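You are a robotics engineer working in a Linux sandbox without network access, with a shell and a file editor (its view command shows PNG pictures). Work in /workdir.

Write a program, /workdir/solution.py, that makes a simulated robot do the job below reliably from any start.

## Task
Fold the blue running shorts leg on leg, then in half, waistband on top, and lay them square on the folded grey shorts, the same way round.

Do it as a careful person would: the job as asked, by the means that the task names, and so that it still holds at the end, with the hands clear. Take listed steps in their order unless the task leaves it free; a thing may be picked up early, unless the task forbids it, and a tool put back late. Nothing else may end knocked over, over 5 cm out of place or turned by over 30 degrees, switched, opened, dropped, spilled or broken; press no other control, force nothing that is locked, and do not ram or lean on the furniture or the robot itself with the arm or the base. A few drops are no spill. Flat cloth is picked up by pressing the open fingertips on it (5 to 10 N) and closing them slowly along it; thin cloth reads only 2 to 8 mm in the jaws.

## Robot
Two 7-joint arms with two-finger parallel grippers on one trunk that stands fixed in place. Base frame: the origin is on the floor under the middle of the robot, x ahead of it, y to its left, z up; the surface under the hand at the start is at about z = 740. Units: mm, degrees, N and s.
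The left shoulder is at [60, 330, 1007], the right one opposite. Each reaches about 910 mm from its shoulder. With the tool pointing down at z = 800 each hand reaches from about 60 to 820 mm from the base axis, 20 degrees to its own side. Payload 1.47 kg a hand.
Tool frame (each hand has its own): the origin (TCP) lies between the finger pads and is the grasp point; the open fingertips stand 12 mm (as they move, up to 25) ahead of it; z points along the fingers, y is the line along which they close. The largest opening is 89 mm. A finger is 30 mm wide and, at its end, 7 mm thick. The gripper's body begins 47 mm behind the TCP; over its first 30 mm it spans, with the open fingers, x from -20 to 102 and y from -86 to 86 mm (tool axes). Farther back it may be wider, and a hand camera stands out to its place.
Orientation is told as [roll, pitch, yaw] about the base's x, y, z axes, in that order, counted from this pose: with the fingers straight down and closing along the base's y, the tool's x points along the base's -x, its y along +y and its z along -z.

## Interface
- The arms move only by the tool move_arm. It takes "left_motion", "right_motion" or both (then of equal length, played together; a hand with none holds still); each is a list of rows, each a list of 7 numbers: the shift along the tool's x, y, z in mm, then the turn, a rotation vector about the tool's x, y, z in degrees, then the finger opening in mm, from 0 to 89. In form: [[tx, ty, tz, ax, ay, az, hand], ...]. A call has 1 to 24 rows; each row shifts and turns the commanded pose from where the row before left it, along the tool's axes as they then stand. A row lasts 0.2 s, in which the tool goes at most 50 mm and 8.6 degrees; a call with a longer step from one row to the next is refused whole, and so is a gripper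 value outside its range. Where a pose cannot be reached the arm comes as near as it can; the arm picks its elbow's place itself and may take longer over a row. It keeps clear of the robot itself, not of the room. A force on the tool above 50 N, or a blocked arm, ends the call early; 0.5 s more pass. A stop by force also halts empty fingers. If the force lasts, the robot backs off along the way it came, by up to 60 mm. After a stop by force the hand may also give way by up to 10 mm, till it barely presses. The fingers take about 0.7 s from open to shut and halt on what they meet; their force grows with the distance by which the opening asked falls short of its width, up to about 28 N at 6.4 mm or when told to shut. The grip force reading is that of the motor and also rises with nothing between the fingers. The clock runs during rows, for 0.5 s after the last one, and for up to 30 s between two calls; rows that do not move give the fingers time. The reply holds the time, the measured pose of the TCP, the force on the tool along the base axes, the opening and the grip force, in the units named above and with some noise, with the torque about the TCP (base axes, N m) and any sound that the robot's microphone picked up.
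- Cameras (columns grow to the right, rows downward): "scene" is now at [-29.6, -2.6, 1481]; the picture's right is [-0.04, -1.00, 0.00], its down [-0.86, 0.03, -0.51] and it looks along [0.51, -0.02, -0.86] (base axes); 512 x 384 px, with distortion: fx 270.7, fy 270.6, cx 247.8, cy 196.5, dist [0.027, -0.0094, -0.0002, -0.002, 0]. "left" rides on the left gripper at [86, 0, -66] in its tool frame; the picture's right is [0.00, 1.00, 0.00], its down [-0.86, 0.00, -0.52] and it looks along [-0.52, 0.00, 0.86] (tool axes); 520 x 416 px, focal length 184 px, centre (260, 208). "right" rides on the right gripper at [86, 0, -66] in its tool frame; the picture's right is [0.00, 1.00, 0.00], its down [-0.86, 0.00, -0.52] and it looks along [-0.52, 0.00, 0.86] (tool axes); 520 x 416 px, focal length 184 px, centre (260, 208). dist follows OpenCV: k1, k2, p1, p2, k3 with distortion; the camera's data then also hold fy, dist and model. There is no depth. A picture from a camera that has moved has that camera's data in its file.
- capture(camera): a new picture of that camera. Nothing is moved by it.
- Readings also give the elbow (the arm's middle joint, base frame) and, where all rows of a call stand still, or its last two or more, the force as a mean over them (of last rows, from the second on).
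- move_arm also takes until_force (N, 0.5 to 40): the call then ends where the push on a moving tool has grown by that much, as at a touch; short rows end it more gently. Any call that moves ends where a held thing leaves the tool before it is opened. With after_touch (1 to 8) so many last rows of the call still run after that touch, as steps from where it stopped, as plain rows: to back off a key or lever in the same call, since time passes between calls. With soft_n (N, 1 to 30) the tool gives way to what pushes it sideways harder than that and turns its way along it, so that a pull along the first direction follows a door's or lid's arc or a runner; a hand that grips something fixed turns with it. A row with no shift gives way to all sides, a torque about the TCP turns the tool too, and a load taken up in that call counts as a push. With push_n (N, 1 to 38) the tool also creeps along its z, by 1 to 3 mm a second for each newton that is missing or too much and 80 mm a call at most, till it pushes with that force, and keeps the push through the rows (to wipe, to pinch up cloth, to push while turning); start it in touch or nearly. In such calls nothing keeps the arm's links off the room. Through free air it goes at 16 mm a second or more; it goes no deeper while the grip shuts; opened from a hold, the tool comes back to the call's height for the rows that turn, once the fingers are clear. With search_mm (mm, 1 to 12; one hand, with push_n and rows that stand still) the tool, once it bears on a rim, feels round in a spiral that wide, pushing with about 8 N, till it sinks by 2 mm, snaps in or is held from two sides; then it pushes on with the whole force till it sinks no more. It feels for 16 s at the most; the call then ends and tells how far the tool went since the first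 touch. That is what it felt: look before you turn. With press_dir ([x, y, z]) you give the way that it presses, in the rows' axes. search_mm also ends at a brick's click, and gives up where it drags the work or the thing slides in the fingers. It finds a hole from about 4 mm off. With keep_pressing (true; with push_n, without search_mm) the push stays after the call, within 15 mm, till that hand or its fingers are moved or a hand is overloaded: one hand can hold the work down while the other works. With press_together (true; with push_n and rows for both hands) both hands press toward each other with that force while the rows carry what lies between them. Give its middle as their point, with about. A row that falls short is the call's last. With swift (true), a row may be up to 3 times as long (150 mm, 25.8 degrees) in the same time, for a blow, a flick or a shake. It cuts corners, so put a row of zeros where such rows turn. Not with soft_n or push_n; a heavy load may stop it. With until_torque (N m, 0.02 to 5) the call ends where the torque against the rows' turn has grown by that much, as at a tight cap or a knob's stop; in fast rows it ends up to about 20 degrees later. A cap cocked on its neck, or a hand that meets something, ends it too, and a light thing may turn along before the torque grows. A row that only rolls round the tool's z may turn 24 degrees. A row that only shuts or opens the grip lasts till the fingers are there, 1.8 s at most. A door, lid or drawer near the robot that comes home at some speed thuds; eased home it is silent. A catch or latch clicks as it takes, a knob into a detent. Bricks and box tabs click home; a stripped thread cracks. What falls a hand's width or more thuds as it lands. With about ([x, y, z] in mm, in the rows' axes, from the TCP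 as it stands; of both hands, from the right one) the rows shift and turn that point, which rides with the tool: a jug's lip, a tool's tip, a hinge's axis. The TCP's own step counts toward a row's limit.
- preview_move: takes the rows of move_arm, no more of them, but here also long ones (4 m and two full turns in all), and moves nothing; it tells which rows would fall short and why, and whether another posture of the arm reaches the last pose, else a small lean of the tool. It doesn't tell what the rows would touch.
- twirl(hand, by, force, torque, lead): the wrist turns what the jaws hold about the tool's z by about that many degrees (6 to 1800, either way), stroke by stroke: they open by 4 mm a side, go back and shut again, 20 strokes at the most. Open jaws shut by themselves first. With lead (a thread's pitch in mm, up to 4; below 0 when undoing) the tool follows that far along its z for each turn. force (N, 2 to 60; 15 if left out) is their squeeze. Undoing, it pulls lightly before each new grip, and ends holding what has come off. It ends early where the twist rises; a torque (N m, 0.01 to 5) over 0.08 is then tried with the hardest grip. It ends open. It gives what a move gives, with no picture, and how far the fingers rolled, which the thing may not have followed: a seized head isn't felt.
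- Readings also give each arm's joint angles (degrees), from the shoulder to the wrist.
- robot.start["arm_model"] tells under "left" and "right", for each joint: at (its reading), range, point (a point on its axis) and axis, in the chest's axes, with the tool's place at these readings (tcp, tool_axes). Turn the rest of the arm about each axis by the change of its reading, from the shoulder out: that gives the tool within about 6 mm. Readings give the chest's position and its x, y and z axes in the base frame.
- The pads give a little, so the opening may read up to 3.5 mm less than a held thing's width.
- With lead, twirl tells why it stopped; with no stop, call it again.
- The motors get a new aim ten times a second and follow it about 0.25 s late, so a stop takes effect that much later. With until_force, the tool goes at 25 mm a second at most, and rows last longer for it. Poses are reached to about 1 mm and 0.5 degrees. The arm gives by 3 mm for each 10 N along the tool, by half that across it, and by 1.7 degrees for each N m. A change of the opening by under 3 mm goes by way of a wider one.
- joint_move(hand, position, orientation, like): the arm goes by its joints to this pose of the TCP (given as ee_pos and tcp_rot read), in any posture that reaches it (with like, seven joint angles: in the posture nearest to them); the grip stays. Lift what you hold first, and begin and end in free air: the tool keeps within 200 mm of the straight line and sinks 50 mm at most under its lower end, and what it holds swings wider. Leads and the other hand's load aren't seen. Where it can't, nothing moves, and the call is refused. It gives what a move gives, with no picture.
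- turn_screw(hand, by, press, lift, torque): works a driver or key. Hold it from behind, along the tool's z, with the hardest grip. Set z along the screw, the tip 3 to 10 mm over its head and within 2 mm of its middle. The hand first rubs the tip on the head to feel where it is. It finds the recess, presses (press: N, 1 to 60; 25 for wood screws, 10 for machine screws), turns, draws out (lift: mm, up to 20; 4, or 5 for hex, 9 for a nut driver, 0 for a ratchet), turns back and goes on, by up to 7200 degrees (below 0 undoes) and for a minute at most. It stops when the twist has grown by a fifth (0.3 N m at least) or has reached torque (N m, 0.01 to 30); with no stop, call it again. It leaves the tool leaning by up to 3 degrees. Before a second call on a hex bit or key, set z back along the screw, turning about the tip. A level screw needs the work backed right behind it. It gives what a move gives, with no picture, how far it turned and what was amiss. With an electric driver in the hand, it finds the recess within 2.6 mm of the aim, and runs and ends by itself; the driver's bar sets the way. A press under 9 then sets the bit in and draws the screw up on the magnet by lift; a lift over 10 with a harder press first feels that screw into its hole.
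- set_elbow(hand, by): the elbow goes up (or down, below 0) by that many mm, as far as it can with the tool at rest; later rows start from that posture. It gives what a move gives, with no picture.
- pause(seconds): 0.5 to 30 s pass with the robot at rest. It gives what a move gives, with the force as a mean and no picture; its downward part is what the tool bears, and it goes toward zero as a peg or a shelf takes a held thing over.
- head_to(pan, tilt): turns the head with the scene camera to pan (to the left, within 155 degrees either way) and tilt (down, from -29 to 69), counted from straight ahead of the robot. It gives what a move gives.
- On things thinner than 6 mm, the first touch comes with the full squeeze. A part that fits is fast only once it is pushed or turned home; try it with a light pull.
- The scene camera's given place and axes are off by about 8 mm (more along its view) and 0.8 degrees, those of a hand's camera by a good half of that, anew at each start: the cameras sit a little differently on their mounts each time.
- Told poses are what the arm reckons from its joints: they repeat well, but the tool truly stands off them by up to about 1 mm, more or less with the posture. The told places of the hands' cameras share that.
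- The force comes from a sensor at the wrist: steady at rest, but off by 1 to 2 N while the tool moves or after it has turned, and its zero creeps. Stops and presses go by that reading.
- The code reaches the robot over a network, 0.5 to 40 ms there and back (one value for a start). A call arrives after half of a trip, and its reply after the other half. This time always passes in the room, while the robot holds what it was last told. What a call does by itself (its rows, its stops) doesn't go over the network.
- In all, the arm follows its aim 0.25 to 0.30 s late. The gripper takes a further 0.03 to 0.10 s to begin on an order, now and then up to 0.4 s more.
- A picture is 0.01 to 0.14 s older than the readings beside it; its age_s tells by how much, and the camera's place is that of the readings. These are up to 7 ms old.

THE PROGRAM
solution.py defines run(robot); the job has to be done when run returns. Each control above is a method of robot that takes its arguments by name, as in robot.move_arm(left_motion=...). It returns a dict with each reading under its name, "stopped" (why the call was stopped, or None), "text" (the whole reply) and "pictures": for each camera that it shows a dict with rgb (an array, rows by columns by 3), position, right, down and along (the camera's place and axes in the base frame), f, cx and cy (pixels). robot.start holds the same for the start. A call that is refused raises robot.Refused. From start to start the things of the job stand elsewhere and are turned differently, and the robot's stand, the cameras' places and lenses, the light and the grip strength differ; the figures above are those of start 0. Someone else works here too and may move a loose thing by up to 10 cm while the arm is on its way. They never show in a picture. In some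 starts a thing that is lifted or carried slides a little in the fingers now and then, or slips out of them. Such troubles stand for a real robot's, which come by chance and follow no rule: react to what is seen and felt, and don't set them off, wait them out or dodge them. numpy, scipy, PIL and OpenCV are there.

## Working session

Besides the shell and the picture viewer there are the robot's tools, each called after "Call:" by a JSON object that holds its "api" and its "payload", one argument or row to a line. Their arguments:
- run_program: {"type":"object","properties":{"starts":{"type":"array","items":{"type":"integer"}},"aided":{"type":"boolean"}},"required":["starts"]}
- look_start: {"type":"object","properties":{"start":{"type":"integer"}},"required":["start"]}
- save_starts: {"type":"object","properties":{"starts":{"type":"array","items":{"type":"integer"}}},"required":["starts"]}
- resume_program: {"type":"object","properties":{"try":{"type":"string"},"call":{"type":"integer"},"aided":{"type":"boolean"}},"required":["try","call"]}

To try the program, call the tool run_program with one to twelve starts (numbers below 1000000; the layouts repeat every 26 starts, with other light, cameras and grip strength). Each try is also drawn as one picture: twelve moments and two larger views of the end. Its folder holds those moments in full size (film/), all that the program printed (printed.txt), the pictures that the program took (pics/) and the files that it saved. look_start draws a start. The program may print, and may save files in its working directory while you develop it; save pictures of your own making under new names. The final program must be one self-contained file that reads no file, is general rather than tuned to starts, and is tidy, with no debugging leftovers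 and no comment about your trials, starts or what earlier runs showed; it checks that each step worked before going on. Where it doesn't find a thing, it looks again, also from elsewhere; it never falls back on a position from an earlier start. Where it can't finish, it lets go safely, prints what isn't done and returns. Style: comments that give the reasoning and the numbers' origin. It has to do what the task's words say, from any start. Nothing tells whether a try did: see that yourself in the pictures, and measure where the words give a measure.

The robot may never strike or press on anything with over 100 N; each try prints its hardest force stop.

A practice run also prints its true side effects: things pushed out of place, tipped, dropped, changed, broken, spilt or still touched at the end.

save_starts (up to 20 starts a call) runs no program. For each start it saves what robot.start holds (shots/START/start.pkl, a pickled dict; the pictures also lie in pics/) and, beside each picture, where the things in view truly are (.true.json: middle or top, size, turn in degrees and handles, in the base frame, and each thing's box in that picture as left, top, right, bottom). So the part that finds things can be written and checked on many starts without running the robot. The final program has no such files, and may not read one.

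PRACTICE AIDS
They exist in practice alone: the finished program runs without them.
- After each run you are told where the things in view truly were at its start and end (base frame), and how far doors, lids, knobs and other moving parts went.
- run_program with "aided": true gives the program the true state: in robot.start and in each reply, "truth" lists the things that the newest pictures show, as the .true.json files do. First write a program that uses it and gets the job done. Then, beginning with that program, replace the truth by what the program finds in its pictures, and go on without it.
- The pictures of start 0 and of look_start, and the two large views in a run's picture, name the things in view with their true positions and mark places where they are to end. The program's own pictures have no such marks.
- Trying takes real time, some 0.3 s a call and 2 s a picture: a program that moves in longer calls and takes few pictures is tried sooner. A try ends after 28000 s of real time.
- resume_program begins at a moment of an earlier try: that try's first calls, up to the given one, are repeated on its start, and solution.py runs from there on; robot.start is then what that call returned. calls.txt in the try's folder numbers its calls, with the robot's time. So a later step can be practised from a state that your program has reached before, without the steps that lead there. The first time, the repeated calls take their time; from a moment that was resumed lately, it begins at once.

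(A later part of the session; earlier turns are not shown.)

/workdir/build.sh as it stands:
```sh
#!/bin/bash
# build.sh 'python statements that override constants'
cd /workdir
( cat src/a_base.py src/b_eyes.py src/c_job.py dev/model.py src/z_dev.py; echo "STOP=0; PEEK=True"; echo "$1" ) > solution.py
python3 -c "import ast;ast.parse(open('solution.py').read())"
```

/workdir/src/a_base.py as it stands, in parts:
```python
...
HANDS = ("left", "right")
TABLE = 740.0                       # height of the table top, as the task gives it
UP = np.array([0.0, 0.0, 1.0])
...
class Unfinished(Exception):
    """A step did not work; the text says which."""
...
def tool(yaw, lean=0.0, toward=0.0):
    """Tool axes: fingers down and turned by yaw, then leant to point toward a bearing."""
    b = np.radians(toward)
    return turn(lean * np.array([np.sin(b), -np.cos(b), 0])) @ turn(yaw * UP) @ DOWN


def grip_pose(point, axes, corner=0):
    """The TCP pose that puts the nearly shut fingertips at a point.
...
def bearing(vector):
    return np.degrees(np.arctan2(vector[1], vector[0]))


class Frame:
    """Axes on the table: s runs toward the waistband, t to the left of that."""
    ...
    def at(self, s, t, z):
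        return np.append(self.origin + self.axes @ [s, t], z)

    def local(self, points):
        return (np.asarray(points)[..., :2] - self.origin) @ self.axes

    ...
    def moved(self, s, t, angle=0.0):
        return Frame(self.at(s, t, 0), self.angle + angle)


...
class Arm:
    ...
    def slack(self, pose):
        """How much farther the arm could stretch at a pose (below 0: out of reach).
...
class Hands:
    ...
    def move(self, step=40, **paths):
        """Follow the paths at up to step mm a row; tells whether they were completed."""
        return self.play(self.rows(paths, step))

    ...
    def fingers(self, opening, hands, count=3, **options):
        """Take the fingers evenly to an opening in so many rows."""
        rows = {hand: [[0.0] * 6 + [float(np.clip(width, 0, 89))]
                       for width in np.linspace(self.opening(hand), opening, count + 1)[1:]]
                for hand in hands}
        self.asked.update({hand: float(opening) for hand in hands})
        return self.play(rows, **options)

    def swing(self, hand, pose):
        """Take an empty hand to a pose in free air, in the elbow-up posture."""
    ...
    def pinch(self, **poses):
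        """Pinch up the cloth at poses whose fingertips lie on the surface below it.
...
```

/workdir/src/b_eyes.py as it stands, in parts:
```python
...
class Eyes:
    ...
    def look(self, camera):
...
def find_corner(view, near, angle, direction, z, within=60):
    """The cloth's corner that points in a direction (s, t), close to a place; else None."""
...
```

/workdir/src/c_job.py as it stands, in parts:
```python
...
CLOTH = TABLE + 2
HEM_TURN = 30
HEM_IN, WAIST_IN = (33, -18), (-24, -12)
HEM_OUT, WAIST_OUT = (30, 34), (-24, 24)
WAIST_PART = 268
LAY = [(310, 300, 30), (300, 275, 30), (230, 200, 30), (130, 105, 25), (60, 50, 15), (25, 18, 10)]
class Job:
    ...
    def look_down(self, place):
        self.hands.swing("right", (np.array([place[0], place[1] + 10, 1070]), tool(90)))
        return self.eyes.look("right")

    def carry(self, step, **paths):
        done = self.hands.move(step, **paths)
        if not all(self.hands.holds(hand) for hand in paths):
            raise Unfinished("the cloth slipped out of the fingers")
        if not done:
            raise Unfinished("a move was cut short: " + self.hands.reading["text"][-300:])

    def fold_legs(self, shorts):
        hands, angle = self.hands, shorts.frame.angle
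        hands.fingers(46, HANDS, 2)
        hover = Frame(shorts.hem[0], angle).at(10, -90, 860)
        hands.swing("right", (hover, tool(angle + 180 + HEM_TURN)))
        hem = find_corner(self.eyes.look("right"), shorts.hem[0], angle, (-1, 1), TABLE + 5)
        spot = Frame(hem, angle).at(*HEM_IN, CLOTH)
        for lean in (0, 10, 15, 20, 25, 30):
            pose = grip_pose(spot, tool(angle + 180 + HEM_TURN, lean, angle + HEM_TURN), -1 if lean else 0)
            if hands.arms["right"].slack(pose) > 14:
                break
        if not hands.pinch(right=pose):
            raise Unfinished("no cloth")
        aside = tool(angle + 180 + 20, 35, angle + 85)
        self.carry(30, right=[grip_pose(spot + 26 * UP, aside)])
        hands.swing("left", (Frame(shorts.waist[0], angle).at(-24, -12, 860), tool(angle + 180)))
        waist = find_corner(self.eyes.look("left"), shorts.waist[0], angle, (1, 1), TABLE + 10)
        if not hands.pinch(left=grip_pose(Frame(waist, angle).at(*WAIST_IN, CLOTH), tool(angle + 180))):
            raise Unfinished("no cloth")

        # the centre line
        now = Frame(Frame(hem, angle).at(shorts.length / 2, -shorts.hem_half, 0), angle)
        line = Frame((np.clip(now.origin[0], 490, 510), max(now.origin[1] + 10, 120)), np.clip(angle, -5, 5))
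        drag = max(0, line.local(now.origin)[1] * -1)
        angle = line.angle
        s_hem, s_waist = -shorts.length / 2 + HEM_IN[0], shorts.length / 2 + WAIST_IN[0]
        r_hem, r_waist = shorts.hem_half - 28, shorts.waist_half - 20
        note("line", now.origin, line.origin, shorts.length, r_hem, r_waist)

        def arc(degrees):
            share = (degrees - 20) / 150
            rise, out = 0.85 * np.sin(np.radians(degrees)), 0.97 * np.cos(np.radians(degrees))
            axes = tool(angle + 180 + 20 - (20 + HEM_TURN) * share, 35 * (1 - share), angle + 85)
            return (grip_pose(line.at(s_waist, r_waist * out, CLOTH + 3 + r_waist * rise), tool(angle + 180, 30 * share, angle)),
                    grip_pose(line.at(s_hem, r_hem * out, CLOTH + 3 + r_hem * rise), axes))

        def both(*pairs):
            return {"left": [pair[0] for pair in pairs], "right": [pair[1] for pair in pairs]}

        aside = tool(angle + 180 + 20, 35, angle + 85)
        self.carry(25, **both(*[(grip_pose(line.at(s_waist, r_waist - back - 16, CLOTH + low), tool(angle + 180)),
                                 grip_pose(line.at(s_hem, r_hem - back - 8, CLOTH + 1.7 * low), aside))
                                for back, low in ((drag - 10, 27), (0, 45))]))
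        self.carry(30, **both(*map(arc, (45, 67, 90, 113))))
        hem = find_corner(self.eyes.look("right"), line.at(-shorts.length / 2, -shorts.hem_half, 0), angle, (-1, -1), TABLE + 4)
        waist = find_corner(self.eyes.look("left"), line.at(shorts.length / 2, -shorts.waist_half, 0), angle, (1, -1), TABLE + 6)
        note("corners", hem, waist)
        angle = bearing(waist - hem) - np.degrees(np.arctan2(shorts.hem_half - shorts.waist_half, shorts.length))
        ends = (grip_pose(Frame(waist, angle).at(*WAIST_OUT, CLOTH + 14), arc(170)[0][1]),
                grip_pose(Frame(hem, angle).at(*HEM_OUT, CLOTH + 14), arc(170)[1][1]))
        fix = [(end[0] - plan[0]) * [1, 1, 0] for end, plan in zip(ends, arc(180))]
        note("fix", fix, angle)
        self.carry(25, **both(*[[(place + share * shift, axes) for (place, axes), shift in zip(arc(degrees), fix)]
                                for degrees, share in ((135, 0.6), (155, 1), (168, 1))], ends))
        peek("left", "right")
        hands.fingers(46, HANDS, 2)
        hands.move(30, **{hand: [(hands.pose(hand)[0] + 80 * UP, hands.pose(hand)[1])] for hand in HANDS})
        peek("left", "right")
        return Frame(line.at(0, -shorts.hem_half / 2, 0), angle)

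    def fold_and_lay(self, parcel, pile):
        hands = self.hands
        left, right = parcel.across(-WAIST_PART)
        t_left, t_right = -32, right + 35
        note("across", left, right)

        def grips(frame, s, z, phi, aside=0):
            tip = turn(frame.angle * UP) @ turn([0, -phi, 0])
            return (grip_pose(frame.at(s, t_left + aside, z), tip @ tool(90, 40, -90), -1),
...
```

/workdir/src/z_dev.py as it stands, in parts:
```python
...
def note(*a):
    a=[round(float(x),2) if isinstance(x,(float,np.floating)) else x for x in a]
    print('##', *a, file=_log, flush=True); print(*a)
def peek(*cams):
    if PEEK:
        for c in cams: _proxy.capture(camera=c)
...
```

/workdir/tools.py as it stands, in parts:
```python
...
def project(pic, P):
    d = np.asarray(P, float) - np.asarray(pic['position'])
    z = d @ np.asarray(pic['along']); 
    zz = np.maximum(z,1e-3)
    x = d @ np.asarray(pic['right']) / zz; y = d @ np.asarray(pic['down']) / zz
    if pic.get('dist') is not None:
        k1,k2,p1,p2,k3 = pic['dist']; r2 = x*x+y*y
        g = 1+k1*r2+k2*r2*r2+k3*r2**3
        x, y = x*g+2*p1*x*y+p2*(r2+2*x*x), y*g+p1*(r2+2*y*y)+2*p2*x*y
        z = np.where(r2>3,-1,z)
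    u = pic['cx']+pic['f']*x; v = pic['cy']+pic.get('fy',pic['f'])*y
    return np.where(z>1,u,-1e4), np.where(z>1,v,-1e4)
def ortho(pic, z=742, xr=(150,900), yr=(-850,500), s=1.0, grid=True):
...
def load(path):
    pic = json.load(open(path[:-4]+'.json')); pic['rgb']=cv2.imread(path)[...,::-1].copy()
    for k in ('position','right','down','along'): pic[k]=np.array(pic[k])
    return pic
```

View /workdir/pics/m.png

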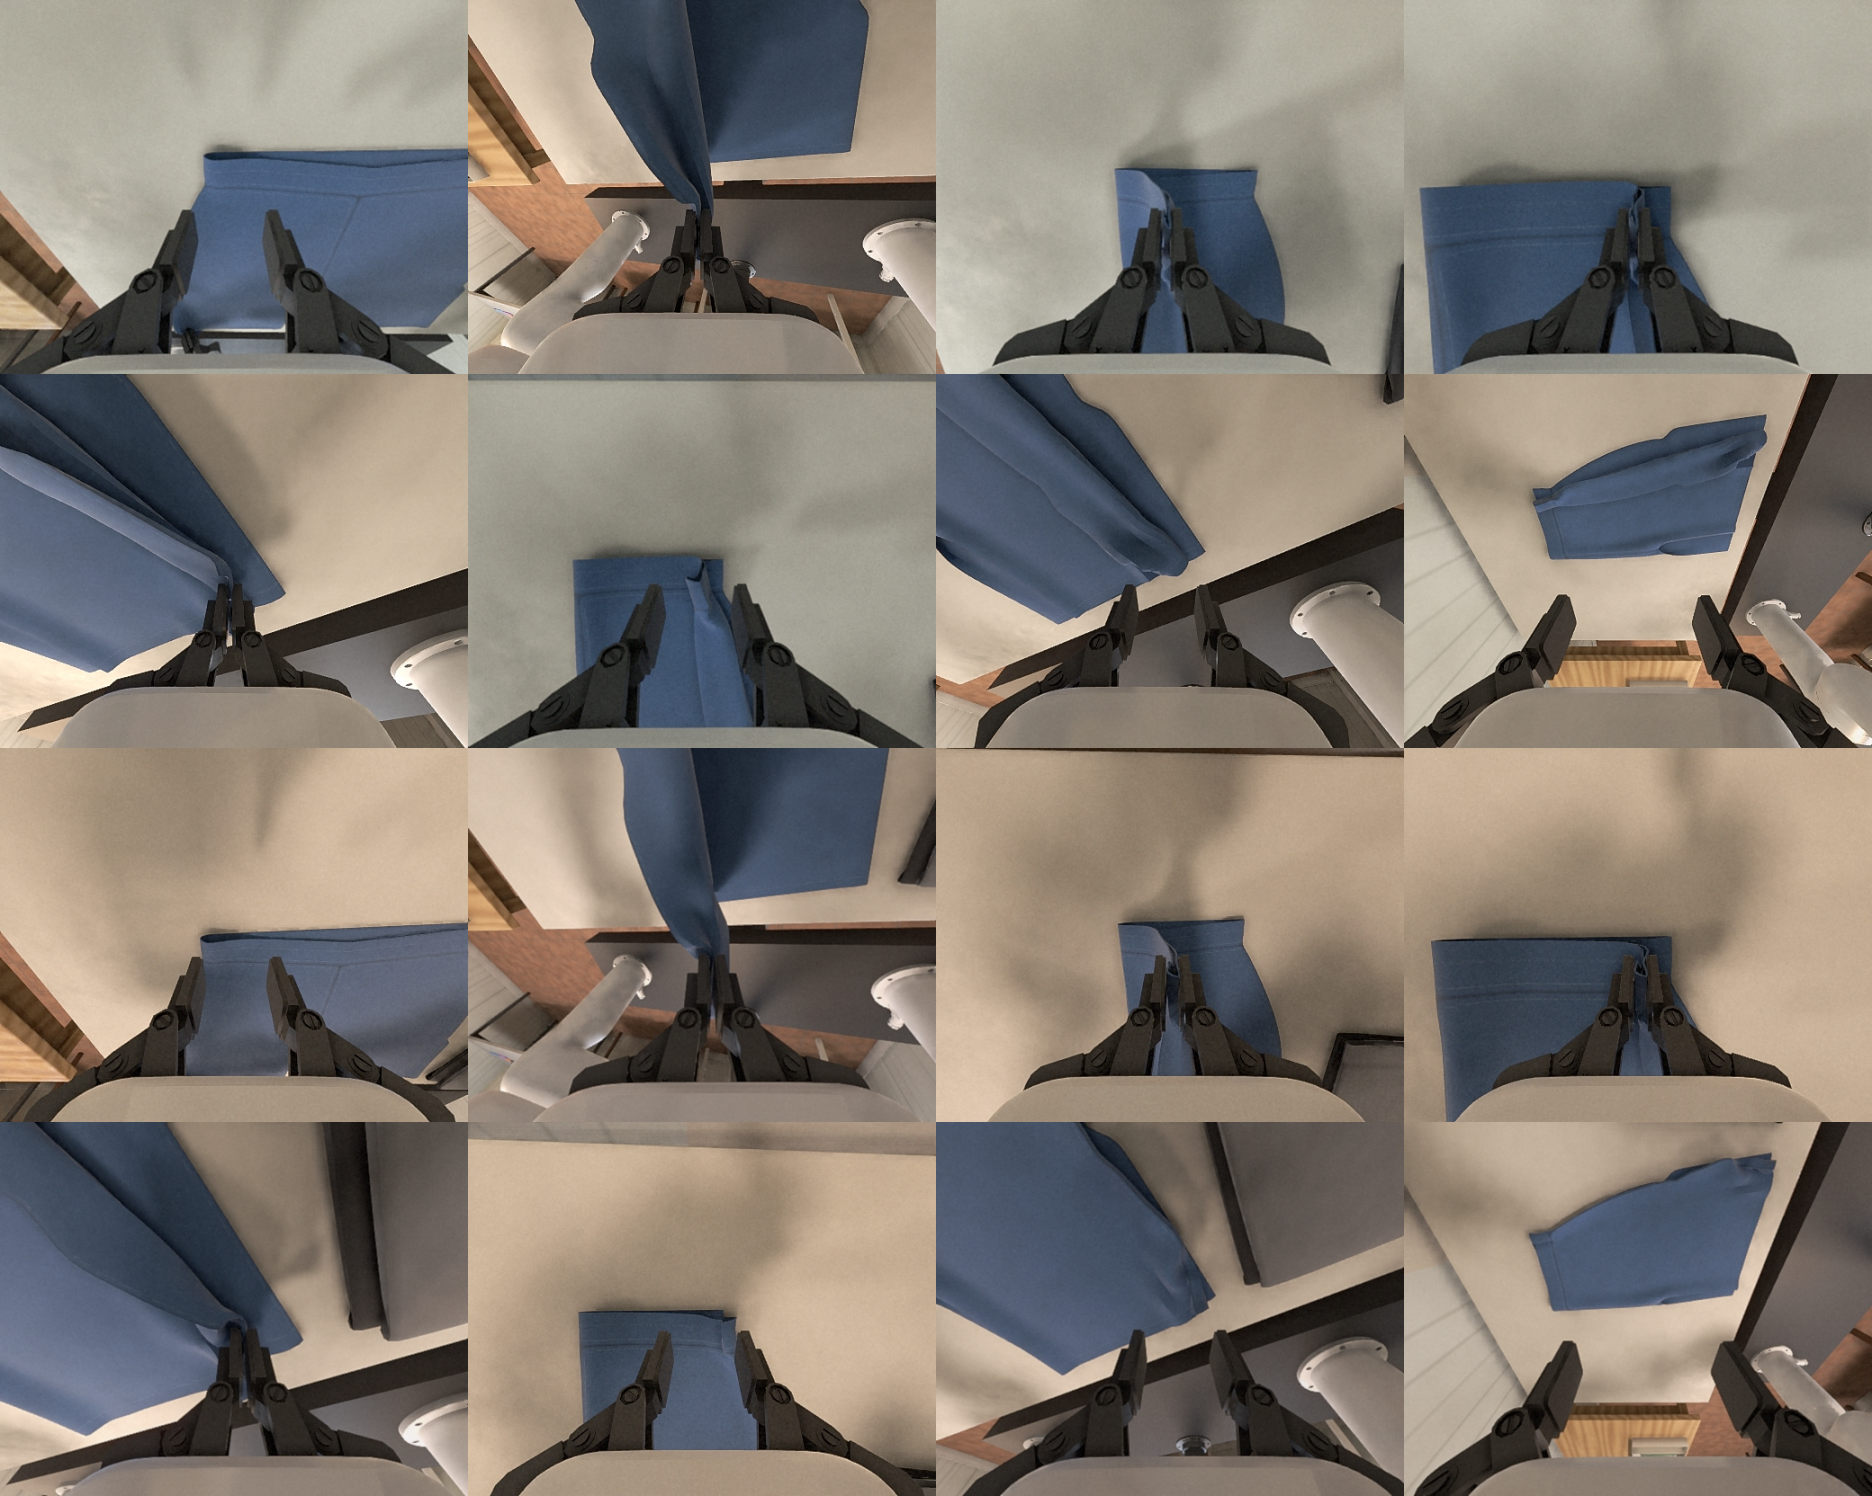

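```bash
cd /workdir && python3 - <<'E'
s=open('src/c_job.py').read()
i=s.index("    def fold_legs"); j=s.index("    def fold_and_lay")
s=s[:i]+'''    def fold_legs(self, shorts):
        hands, angle = self.hands, shorts.frame.angle
        hands.fingers(EDGE_OPENING, HANDS, 2)
        hover = Frame(shorts.hem[0], angle).at(-20, -80, 860)
        hands.swing("right", (hover, tool(angle + 180)))
        hem = find_corner(self.eyes.look("right"), shorts.hem[0], angle, (-1, 1), TABLE + 5)
        spot = Frame(hem, angle).at(*HEM_IN, CLOTH)
        for lean in range(0, 30, 2):
            pose = grip_pose(spot, tool(angle + 180 + HEM_TURN, lean, angle + 55), -1 if lean else 0)
            if hands.arms["right"].slack(pose) > 8:
                break
        note("lean", lean)
        if not hands.pinch(right=pose):
            raise Unfinished("no cloth")
        peek("right")
        self.carry(30, right=[grip_pose(spot + 26 * UP, tool(angle + 180, 35, angle + 90))])
        hands.swing("left", (Frame(shorts.waist[0], angle).at(-24, -12, 860), tool(angle + 180)))
        waist = find_corner(self.eyes.look("left"), shorts.waist[0], angle, (1, 1), TABLE + 10)
        if not hands.pinch(left=grip_pose(Frame(waist, angle).at(*WAIST_IN, CLOTH), tool(angle + 180))):
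            raise Unfinished("no cloth")
        peek("left")

        tips = [place + 25 * axes[:, 2] for place, axes in map(hands.pose, HANDS)]
        r_hem, r_waist = shorts.hem_half - HEM_OUT[1], shorts.waist_half - WAIST_OUT[1]
        s_waist = np.sqrt(np.sum((tips[0] - tips[1])[:2] ** 2) - (r_hem - r_waist) ** 2) / 2
        s_hem = -s_waist
        angle = bearing(tips[0] - tips[1]) + np.degrees(np.arctan2(r_hem - r_waist, 2 * s_waist))
        now = Frame((tips[0] + tips[1]) / 2, angle).moved(0, -(r_hem + r_waist) / 2)
        line = Frame((np.clip(now.origin[0], 500, 515), max(now.origin[1], 135)), np.clip(angle, -2, 6))
        drag = -line.local(now.origin)[1]
        note("line", now.origin, angle, line.origin, s_waist, r_hem, r_waist)
        angle = line.angle

        def arc(degrees):
            share = np.clip((degrees - 20) / 150, 0, 1)
            rise, out = 0.88 * np.sin(np.radians(degrees)), 0.98 * np.cos(np.radians(degrees))
            return (grip_pose(line.at(s_waist, r_waist * out, CLOTH + 8 + r_waist * rise), tool(angle + 180, 30 * share, angle)),
                    grip_pose(line.at(s_hem, r_hem * out, CLOTH + 8 + r_hem * rise),
                              tool(angle + 180, 35 + (END_LEAN - 35) * share, angle + 90)))

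        def both(*pairs):
            return {"left": [pair[0] for pair in pairs], "right": [pair[1] for pair in pairs]}

        self.carry(25, **both([(place - line.at(0, drag, 0) + line.at(0, 0, 0), axes) for place, axes in arc(8)], arc(14)))
        self.carry(30, **both(*map(arc, (45, 67, 90, 113))))
        hem = find_corner(self.eyes.look("right"), line.at(-shorts.length / 2, -shorts.hem_half, 0), angle, (-1, -1), TABLE + 4)
        waist = find_corner(self.eyes.look("left"), line.at(shorts.length / 2, -shorts.waist_half, 0), angle, (1, -1), TABLE + 6)
        note("corners", hem, waist)
        angle = bearing(waist - hem) - np.degrees(np.arctan2(shorts.hem_half - shorts.waist_half, shorts.length))
        ends = (grip_pose(Frame(waist, angle).at(*WAIST_OUT, CLOTH + END_Z[0]), arc(180)[0][1]),
                grip_pose(Frame(hem, angle).at(*HEM_OUT, CLOTH + END_Z[1]), arc(180)[1][1]))
        fix = [(end[0] - plan[0]) * [1, 1, 0] for end, plan in zip(ends, arc(180))]
        note("fix", fix, angle)
        self.carry(25, **both(*[[(place + share * shift, axes) for (place, axes), shift in zip(arc(degrees), fix)]
                                for degrees, share in ((135, 0.6), (155, 1), (168, 1))], ends))
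        peek("left", "right")
        hands.fingers(LET_GO, HANDS, 2)
        out = line.at(0, -1, 0) - line.at(0, 0, 0)
        hands.move(20, **both(*[[(place + far * out + high * UP, axes) for place, axes in ends] for far, high in SWEEP]))
        peek("left", "right")
        return Frame(line.at(0, -shorts.hem_half / 2, 0), angle)

'''+s[j:]
i=s.index("HEM_TURN = 30"); j=s.index("WAIST_PART =")
s=s[:i]+'''HEM_TURN = -3
EDGE_OPENING = 40
HEM_IN, WAIST_IN = (26, -13), (-21, -10)
HEM_OUT, WAIST_OUT = (26, 33), (-21, 30)
END_LEAN, END_Z, LET_GO = 0, (20, 14), 26
SWEEP = [(50, 4), (65, 70)]
'''+s[j:]
open('src/c_job.py','w').write(s)
E
./build.sh 'STOP=1'
cat > ov.py <<'E'
# ov.py RUN [picture index from the end] : top views of the last right-hand picture of each start
import sys,glob,cv2,numpy as np
from tools import *
ims=[]
for run in sys.argv[2:]:
  for d in sorted(glob.glob(f'runs/{run}_*')):
    f=sorted(glob.glob(d+'/pics/*right.png'))[-1]; p=load(f)
    c=p['position']+np.array([0,66,0]); mode=sys.argv[1]
    hx,hy=(290,200) if mode=='1' else (210,210)
    im=ortho(p,752 if mode=='1' else 785,(int(c[0])-hx,int(c[0])+hx),(int(c[1])-hy,int(c[1])+hy),1,False)
    im=np.clip(255*(im/np.percentile(im,90)*.8)**.75,0,255).astype('u1').copy()
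    cv2.putText(im,d[5:],(4,16),0,0.55,(0,255,255),2); ims.append(im)
n=min(len(ims),4)
while len(ims)%n: ims.append(ims[0]*0)
cv2.imwrite('pics/m.png',np.vstack([np.hstack(ims[i:i+n]) for i in range(0,len(ims),n)]))
E
```

```text
(no output)
```

Call:
{"api": "run_program", "payload": {
  "starts": [3,8,19],
  "aided": true
}}

```text
start 3: the program ran to its end; ended at 60 s after 39 calls; force stops 0; side effects: none; picture: runs/012_start3/film.png
truly, at the start (base frame, mm): blue running shorts middle [503.0, 10.0, 743.0], its own corners (two of the hem, then the upper outer ends) [[254.0, 319.0, 746.0], [276.0, -315.0, 746.0], [751.0, -180.0, 747.0], [737.0, 212.0, 751.0]], the middle of its top edge [745.0, 18.0, 742.0], 100% lying open; folded grey shorts middle [484.0, -513.0, 764.0], turned -77.0 degrees; folded black shorts middle [477.0, -509.0, 748.0], turned -80.0 degrees
truly, at the end (base frame, mm): blue running shorts middle [517.0, -27.0, 745.0], its own corners (two of the hem, then the upper outer ends) [[301.0, -215.0, 753.0], [286.0, -208.0, 742.0], [755.0, -66.0, 743.0], [758.0, -63.0, 757.0]], the middle of its top edge [748.0, 121.0, 756.0], 53% lying open
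lean 0
line [504.  35.] 1.91 [504. 135.] 215.54 277.13 158.01
corners [ 286.5 -201.6] [753.3 -61.8]
fix [array([  6.6, -20. ,   0. ]), array([ 13.6, -24. ,   0. ])] 2.14
pile [ 481.  -510.8] 11.96 0.99 0.52
parcel [745.6 120. ] 4.08 483.91 305.05 124020.0 0.66

start 8: the program crashed; ended at 29 s after 12 calls; force stops 0; side effects: run shorts is still touched; picture: runs/012_start8/film.png
truly, at the start (base frame, mm): blue running shorts middle [503.0, 110.0, 743.0], its own corners (two of the hem, then the upper outer ends) [[254.0, 419.0, 746.0], [276.0, -215.0, 746.0], [751.0, -80.0, 747.0], [737.0, 312.0, 751.0]], the middle of its top edge [745.0, 118.0, 742.0], 100% lying open; folded grey shorts middle [408.0, -393.0, 764.0], turned -90.0 degrees; folded black shorts middle [402.0, -387.0, 748.0], turned -93.0 degrees
truly, at the end (base frame, mm): blue running shorts middle [500.0, 116.0, 742.0], its own corners (two of the hem, then the upper outer ends) [[259.0, 436.0, 743.0], [279.0, -213.0, 745.0], [744.0, -76.0, 745.0], [737.0, 312.0, 750.0]], the middle of its top edge [740.0, 121.0, 742.0], 100% lying open
lean 14
Traceback (most recent call last):
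  File "solution.py", line 732, in run
    _run(_proxy)
    ~~~~^^^^^^^^
  File "solution.py", line 689, in run
    Job(robot).run()
    ~~~~~~~~~~~~~~^^
  File "solution.py", line 672, in run
    place = self.fold_legs(shorts) if shorts else Frame((500, -40), 2)
            ~~~~~~~~~~~~~~^^^^^^^^
  File "solution.py", line 573, in fold_legs
    raise Unfinished("no cloth")
<run_path>.Unfinished: no cloth

start 19: the program crashed; ended at 59 s after 39 calls; force stops 0; side effects: none; picture: runs/012_start19/film.png
truly, at the start (base frame, mm): blue running shorts middle [503.0, -90.0, 743.0], its own corners (two of the hem, then the upper outer ends) [[254.0, 219.0, 746.0], [276.0, -415.0, 746.0], [751.0, -280.0, 747.0], [737.0, 112.0, 751.0]], the middle of its top edge [745.0, -82.0, 742.0], 100% lying open; folded grey shorts middle [518.0, -612.0, 764.0], turned -84.0 degrees; folded black shorts middle [511.0, -607.0, 748.0], turned -86.0 degrees
truly, at the end (base frame, mm): blue running shorts middle [521.0, -29.0, 746.0], its own corners (two of the hem, then the upper outer ends) [[302.0, -210.0, 752.0], [296.0, -221.0, 742.0], [763.0, -67.0, 743.0], [762.0, -61.0, 758.0]], the middle of its top edge [750.0, 123.0, 754.0], 50% lying open
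lean 0
line [506.5 -60. ] 2.26 [506.5 135. ] 215.08 273.37 154.02
corners [ 298.8 -212.8] [760.7 -60.1]
fix [array([ 10.5, -24.2,   0. ]), array([ 20.6, -37.1,   0. ])] 3.54
pile [ 515.1 -608.5] 6.54 0.98 0.45
Traceback (most recent call last):
  File "solution.py", line 732, in run
    _run(_proxy)
    ~~~~^^^^^^^^
  File "solution.py", line 689, in run
    Job(robot).run()
    ~~~~~~~~~~~~~~^^
  File "solution.py", line 678, in run
    note("parcel", parcel.frame.origin, parcel.frame.angle, parcel.length, parcel.width, parcel.area, parcel.skew)
                   ^^^^^^^^^^^^
AttributeError: 'Parcel' object has no attribute 'frame'
```

```bash
cd /workdir; python3 ov.py 1 011 012
```

```text
(no output)
```

View /workdir/pics/m.png

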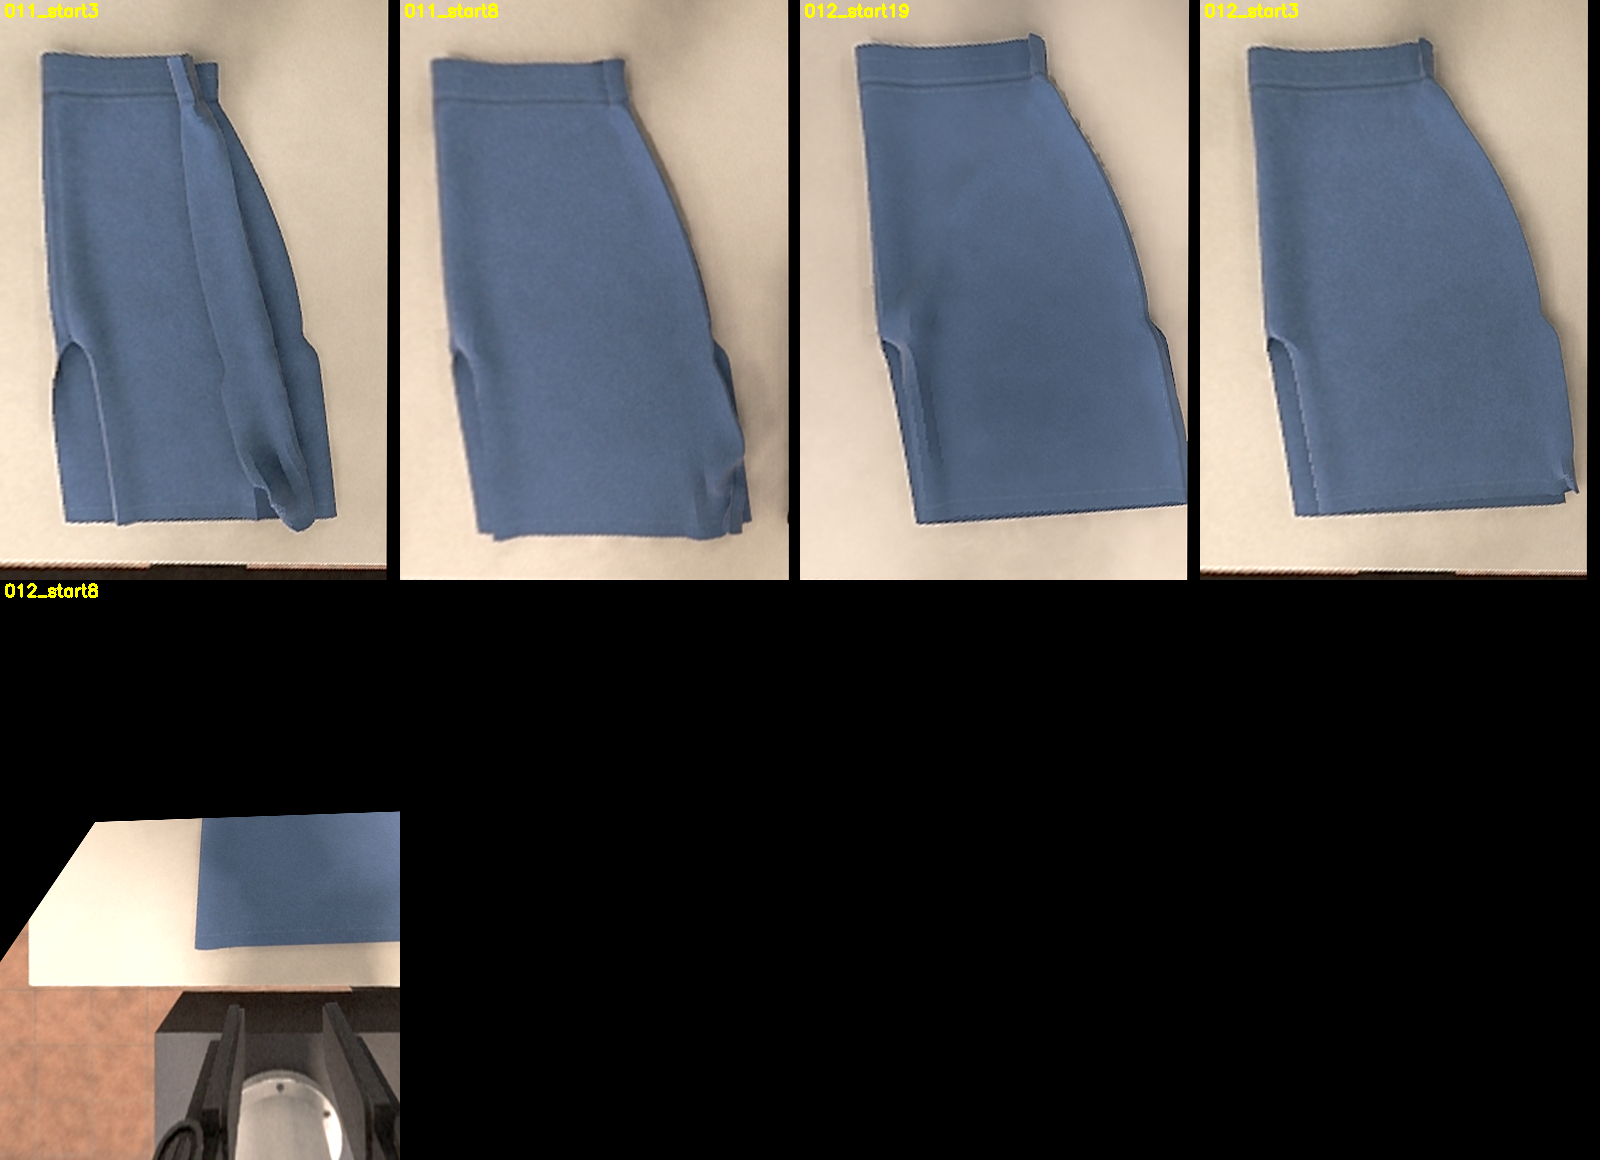

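```bash
cd /workdir && python3 - <<'E'
s=open('src/c_job.py').read()
s=s.replace('''        for lean in range(0, 30, 2):
            pose = grip_pose(spot, tool(angle + 180 + HEM_TURN, lean, angle + 55), -1 if lean else 0)
''','''        for lean in range(0, 36, 2):
            twist = lean - 3
            pose = grip_pose(spot, tool(angle + 180 + twist, lean, angle + twist), -1)
''')
s=s.replace("grip_pose(spot + 26 * UP, tool(angle + 180, 35, angle + 90))]","grip_pose(spot + 26 * UP, tool(angle + 180 + twist, 35, angle + 90), -1)]")
s=s.replace("tips = [place + 25 * axes[:, 2] for place, axes in map(hands.pose, HANDS)]","tips = [place + axes @ [x, 0, 25] for x, (place, axes) in zip((0, -15), map(hands.pose, HANDS))]")
s=s.replace("tool(angle + 180, 35 + (END_LEAN - 35) * share, angle + 90)))","tool(angle + 180 + twist * (1 - 2 * share), 35 + (END_LEAN - 35) * share, angle + 90), -1))")
s=s.replace("CLOTH + END_Z[1]), arc(180)[1][1]))","CLOTH + END_Z[1]), arc(180)[1][1], -1))")
s=s.replace("HEM_IN, WAIST_IN = (26, -13)","HEM_IN, WAIST_IN = (12, -13)").replace("HEM_OUT, WAIST_OUT = (26, 33), (-21, 30)","HEM_OUT, WAIST_OUT = (5, 36), (-23, 30)")
s=s.replace("place[1] + 10, 1070","place[1], 1110").replace("return Frame(line.at(0, -shorts.hem_half / 2, 0), angle)","return Frame(hem, angle).moved(shorts.length / 2, shorts.hem_half / 2)")
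s=s.replace("HEM_TURN = -3\n","")
open('src/c_job.py','w').write(s)
E
sed -i 's/np.array(\[0,66,0\])/np.array([0,86,0])/' ov.py; ./build.sh ''
```

```text
(no output)
```

Call:
{"api": "run_program", "payload": {
  "starts": [8,19,5],
  "aided": true
}}

```text
start 8: the program ran to its end; ended at 114 s after 72 calls; force stops 0; side effects: none; picture: runs/013_start8/film.png
truly, at the start (base frame, mm): blue running shorts middle [503.0, 110.0, 743.0], its own corners (two of the hem, then the upper outer ends) [[254.0, 419.0, 746.0], [276.0, -215.0, 746.0], [751.0, -80.0, 747.0], [737.0, 312.0, 751.0]], the middle of its top edge [745.0, 118.0, 742.0], 100% lying open; folded grey shorts middle [408.0, -393.0, 764.0], turned -90.0 degrees; folded black shorts middle [402.0, -387.0, 748.0], turned -93.0 degrees
truly, at the end (base frame, mm): blue running shorts middle [400.0, -389.0, 781.0], its own corners (two of the hem, then the upper outer ends) [[479.0, -552.0, 773.0], [511.0, -527.0, 778.0], [553.0, -425.0, 775.0], [545.0, -450.0, 783.0]], the middle of its top edge [543.0, -265.0, 796.0], 32% lying open; folded grey shorts middle [415.0, -418.0, 764.0], turned -87.0 degrees; folded black shorts middle [409.0, -412.0, 748.0], turned -89.0 degrees
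lean 22
line [500.4 137.7] 2.88 [500.4 137.7] 217.75 277.13 161.0
corners [ 280.5 -189.9] [747.5 -54.1]
fix [array([ -2.4, -16. ,   0. ]), array([-12.3,  -9.3,   0. ])] 2.0
pile [ 414.  -419.1] 2.62 0.81 0.41
parcel [738.9 117.7] 3.37 481.16 303.67 120984.0 1.7
across 1.81 -272.4
lay 310 300 30 0
lay 300 275 30 0
lay 230 200 30 0
lay 130 105 25 0
lay 60 50 15 0
lay 25 18 10 0
reach True
result [-140. -142.] [138. 162.] 0.92 76112.0 1.99

start 19: the program ran to its end; ended at 111 s after 72 calls; force stops 0; side effects: none; picture: runs/013_start19/film.png
truly, at the start (base frame, mm): blue running shorts middle [503.0, -90.0, 743.0], its own corners (two of the hem, then the upper outer ends) [[254.0, 219.0, 746.0], [276.0, -415.0, 746.0], [751.0, -280.0, 747.0], [737.0, 112.0, 751.0]], the middle of its top edge [745.0, -82.0, 742.0], 100% lying open; folded grey shorts middle [518.0, -612.0, 764.0], turned -84.0 degrees; folded black shorts middle [511.0, -607.0, 748.0], turned -86.0 degrees
truly, at the end (base frame, mm): blue running shorts middle [496.0, -554.0, 781.0], its own corners (two of the hem, then the upper outer ends) [[575.0, -672.0, 773.0], [606.0, -697.0, 774.0], [666.0, -587.0, 774.0], [656.0, -599.0, 790.0]], the middle of its top edge [640.0, -412.0, 778.0], 31% lying open; folded grey shorts middle [518.0, -612.0, 764.0], turned -84.0 degrees; folded black shorts middle [511.0, -607.0, 748.0], turned -86.0 degrees
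lean 0
line [496.8 -59.4] 1.73 [500. 135.] 222.9 270.37 154.02
corners [ 304.2 -216.4] [764.3 -60.2]
fix [array([ 11.9, -22.7,   0. ]), array([ 21.5, -43.6,   0. ])] 4.01
pile [ 514.9 -608.1] 6.24 0.98 0.55
parcel [744.2 122.8] 5.24 480.32 302.19 118244.0 2.92
across -0.49 -270.82
lay 310 300 60 117
lay 300 275 55 111
lay 230 200 50 69
lay 130 105 35 36
lay 60 50 15 30
lay 25 18 10 27
reach True
result [-152. -102.] [146. 194.] -1.87 73564.0 -3.13

start 5: the program ran to its end; ended at 106 s after 72 calls; force stops 0; side effects: none; picture: runs/013_start5/film.png
truly, at the start (base frame, mm): blue running shorts middle [503.0, -40.0, 743.0], its own corners (two of the hem, then the upper outer ends) [[254.0, 269.0, 746.0], [276.0, -365.0, 746.0], [751.0, -230.0, 747.0], [737.0, 162.0, 751.0]], the middle of its top edge [745.0, -32.0, 742.0], 100% lying open; folded grey shorts middle [425.0, -569.0, 764.0], turned -75.0 degrees; folded black shorts middle [418.0, -565.0, 748.0], turned -77.0 degrees
truly, at the end (base frame, mm): blue running shorts middle [404.0, -543.0, 782.0], its own corners (two of the hem, then the upper outer ends) [[476.0, -679.0, 773.0], [530.0, -680.0, 777.0], [571.0, -539.0, 775.0], [564.0, -555.0, 786.0]], the middle of its top edge [513.0, -375.0, 793.0], 32% lying open; folded grey shorts middle [425.0, -569.0, 764.0], turned -75.0 degrees; folded black shorts middle [418.0, -565.0, 748.0], turned -77.0 degrees
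lean 0
line [500.6 -20.5] 2.47 [500.6 135. ] 222.97 283.19 162.04
corners [ 299.4 -204.2] [757.6 -52.2]
fix [array([ 2.4, -9.7,  0. ]), array([ 12.2, -16.1,   0. ])] 3.73
pile [ 425.3 -568.1] 15.0 0.98 0.56
parcel [743.4 125.5] 4.51 475.56 304.63 119044.0 2.81
across -0.93 -272.83
lay 310 300 55 9
lay 300 275 50 6
lay 230 200 30 0
lay 130 105 25 0
lay 60 50 15 0
lay 25 18 10 0
reach True
result [-142. -140.] [140. 168.] 4.47 74800.0 1.48
```

```bash
cd /workdir; python3 ov.py 2 013
```

```text
(no output)
```

View /workdir/pics/m.png

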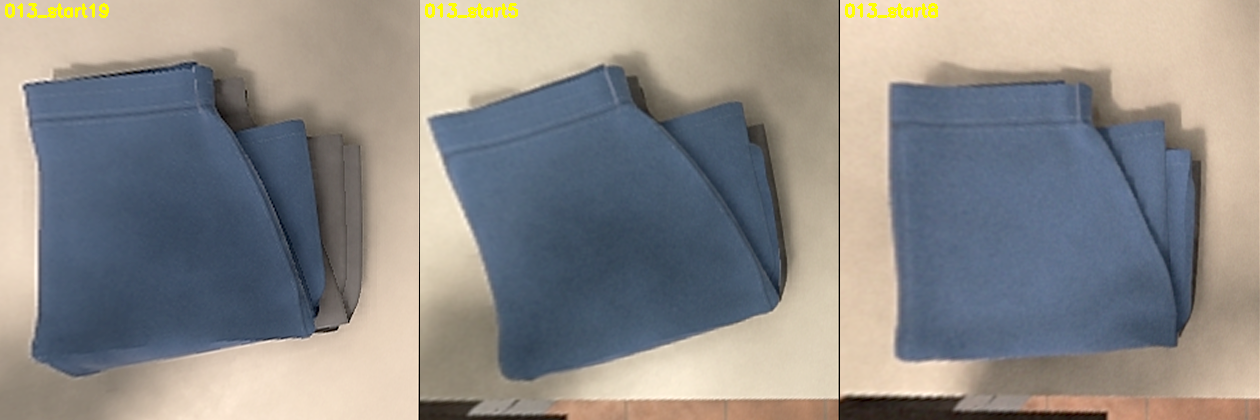

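```bash
cd /workdir; sed -n '/^2[2-9] /,/^3[3] /p' runs/013_start8/log.txt | cut -c1-230 | head -40; python3 - <<'E'
import cv2,glob,numpy as np
fs=[f for f in sorted(glob.glob(f'runs/013_start8/pics/*.png')) if '000_' not in f]
print([f[-13:-4] for f in fs])
ims=[cv2.resize((255*(cv2.imread(f)/255.)**.8).astype('u1'),(468,374),interpolation=cv2.INTER_AREA) for f in [fs[i] for i in (4,7,10,12)]]
fs=[f for f in sorted(glob.glob(f'runs/013_start19/pics/*.png')) if '000_' not in f]
ims+=[cv2.resize((255*(cv2.imread(f)/255.)**.8).astype('u1'),(468,374),interpolation=cv2.INTER_AREA) for f in fs[16:28]]
cv2.imwrite('pics/m.png',np.vstack([np.hstack(ims[i:i+4]) for i in range(0,16,4)]))
E
```

```text
22 move_arm  21s t 44.9 l [714, 87, 905] [0, 19, -177] F[-0.7, 0.3, -0.2] o4.5 q[24, 36, -2, 83, -10, 45, 31] r [303, 14, 998] [-14, -1, 179] F[0.4, 1.0, -0.7] o3.8 q[-63, 36, 124, 132, -27, 59, 76] 
      T [[280, 22, 980], [276, -197, 744], [749, -57, 745], [734, 89, 894]] top 990 neck [741, 139, 742]
23 capture right 2s 
      T [[280, 21, 980], [276, -197, 744], [749, -57, 745], [734, 89, 894]] top 990 neck [741, 139, 742]
24 capture left 1s 
      T [[281, 21, 980], [276, -197, 744], [749, -57, 745], [734, 89, 894]] top 990 neck [741, 139, 742]
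## corners [ 280.5 -189.9] [747.5 -54.1]
## fix [array([ -2.4, -16. ,   0. ]), array([-12.3,  -9.3,   0. ])] 2.0
25 move_arm  25s t 48.4 l [709, -24, 783] [0, 30, -178] F[-1.3, -0.5, 0.9] o4.5 q[39, 53, -11, 80, -20, 25, 53] r [300, -159, 782] [0, 0, 163] F[0.9, 0.7, 1.5] o3.8 q[-79, 27, 104, 161, -47, 37, 86] 
      T [[278, -150, 763], [276, -197, 745], [748, -57, 745], [732, -23, 776]] top 784 neck [741, 123, 759]
26 capture left 1s 
      T [[278, -151, 763], [276, -197, 745], [748, -57, 745], [732, -23, 776]] top 784 neck [741, 123, 759]
27 capture right 1s 
      T [[279, -151, 763], [276, -197, 745], [748, -57, 745], [732, -23, 776]] top 784 neck [741, 123, 759]
28 move_arm  30s t 54.4 l [709, -25, 783] [0, 30, -178] F[-0.3, -0.3, -0.1] o25.6 q[39, 53, -11, 80, -20, 25, 53] r [300, -159, 782] [0, 0, 163] F[0.0, 0.1, 0.3] o25.9 q[-78, 27, 104, 161, -48, 36, 86] 
      T [[274, -151, 755], [276, -197, 744], [749, -57, 745], [728, -26, 786]] top 790 neck [741, 123, 760]
29 move_arm  9s t 57.1 l [716, -88, 853] [0, 30, -178] F[-0.4, -0.2, 0.0] o25.6 q[42, 56, -9, 62, -18, 41, 51] r [301, -223, 851] [0, 0, 163] F[0.0, 0.5, 0.2] o25.9 q[-104, 51, 124, 163, -47, 62, 77] 
      T [[281, -208, 757], [276, -198, 741], [748, -58, 744], [747, -67, 753]] top 763 neck [741, 120, 760]
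30 capture left 1s
31 capture right 0s
32 joint_move  1s t 59.3 l [480, 482, 1000] [0, 0, -180] F[-0.4, -0.4, -0.2] o25.6 q[-15, -6, -5, 118, 0, 67, -19]
33 joint_move  3s t 62.5 r [450, -500, 1070] [0, 0, 90] F[-0.1, 0.2, 0.3] o25.9 q[-24, -10, 1, 111, 0, 79, 66]
['/005_left', '006_right', '007_scene', '010_right', '016_right', '/019_left', '/025_left', '029_right', '/030_left', '/032_left', '033_right', '/037_left', '038_right', '043_scene', '045_right', '047_right', '/052_left', '053_right', '/061_left', '062_right', '064_scene', '/067_left', '068_right', '069_scene', '/071_left', '072_right', '/075_left', '076_right', '086_right']
```

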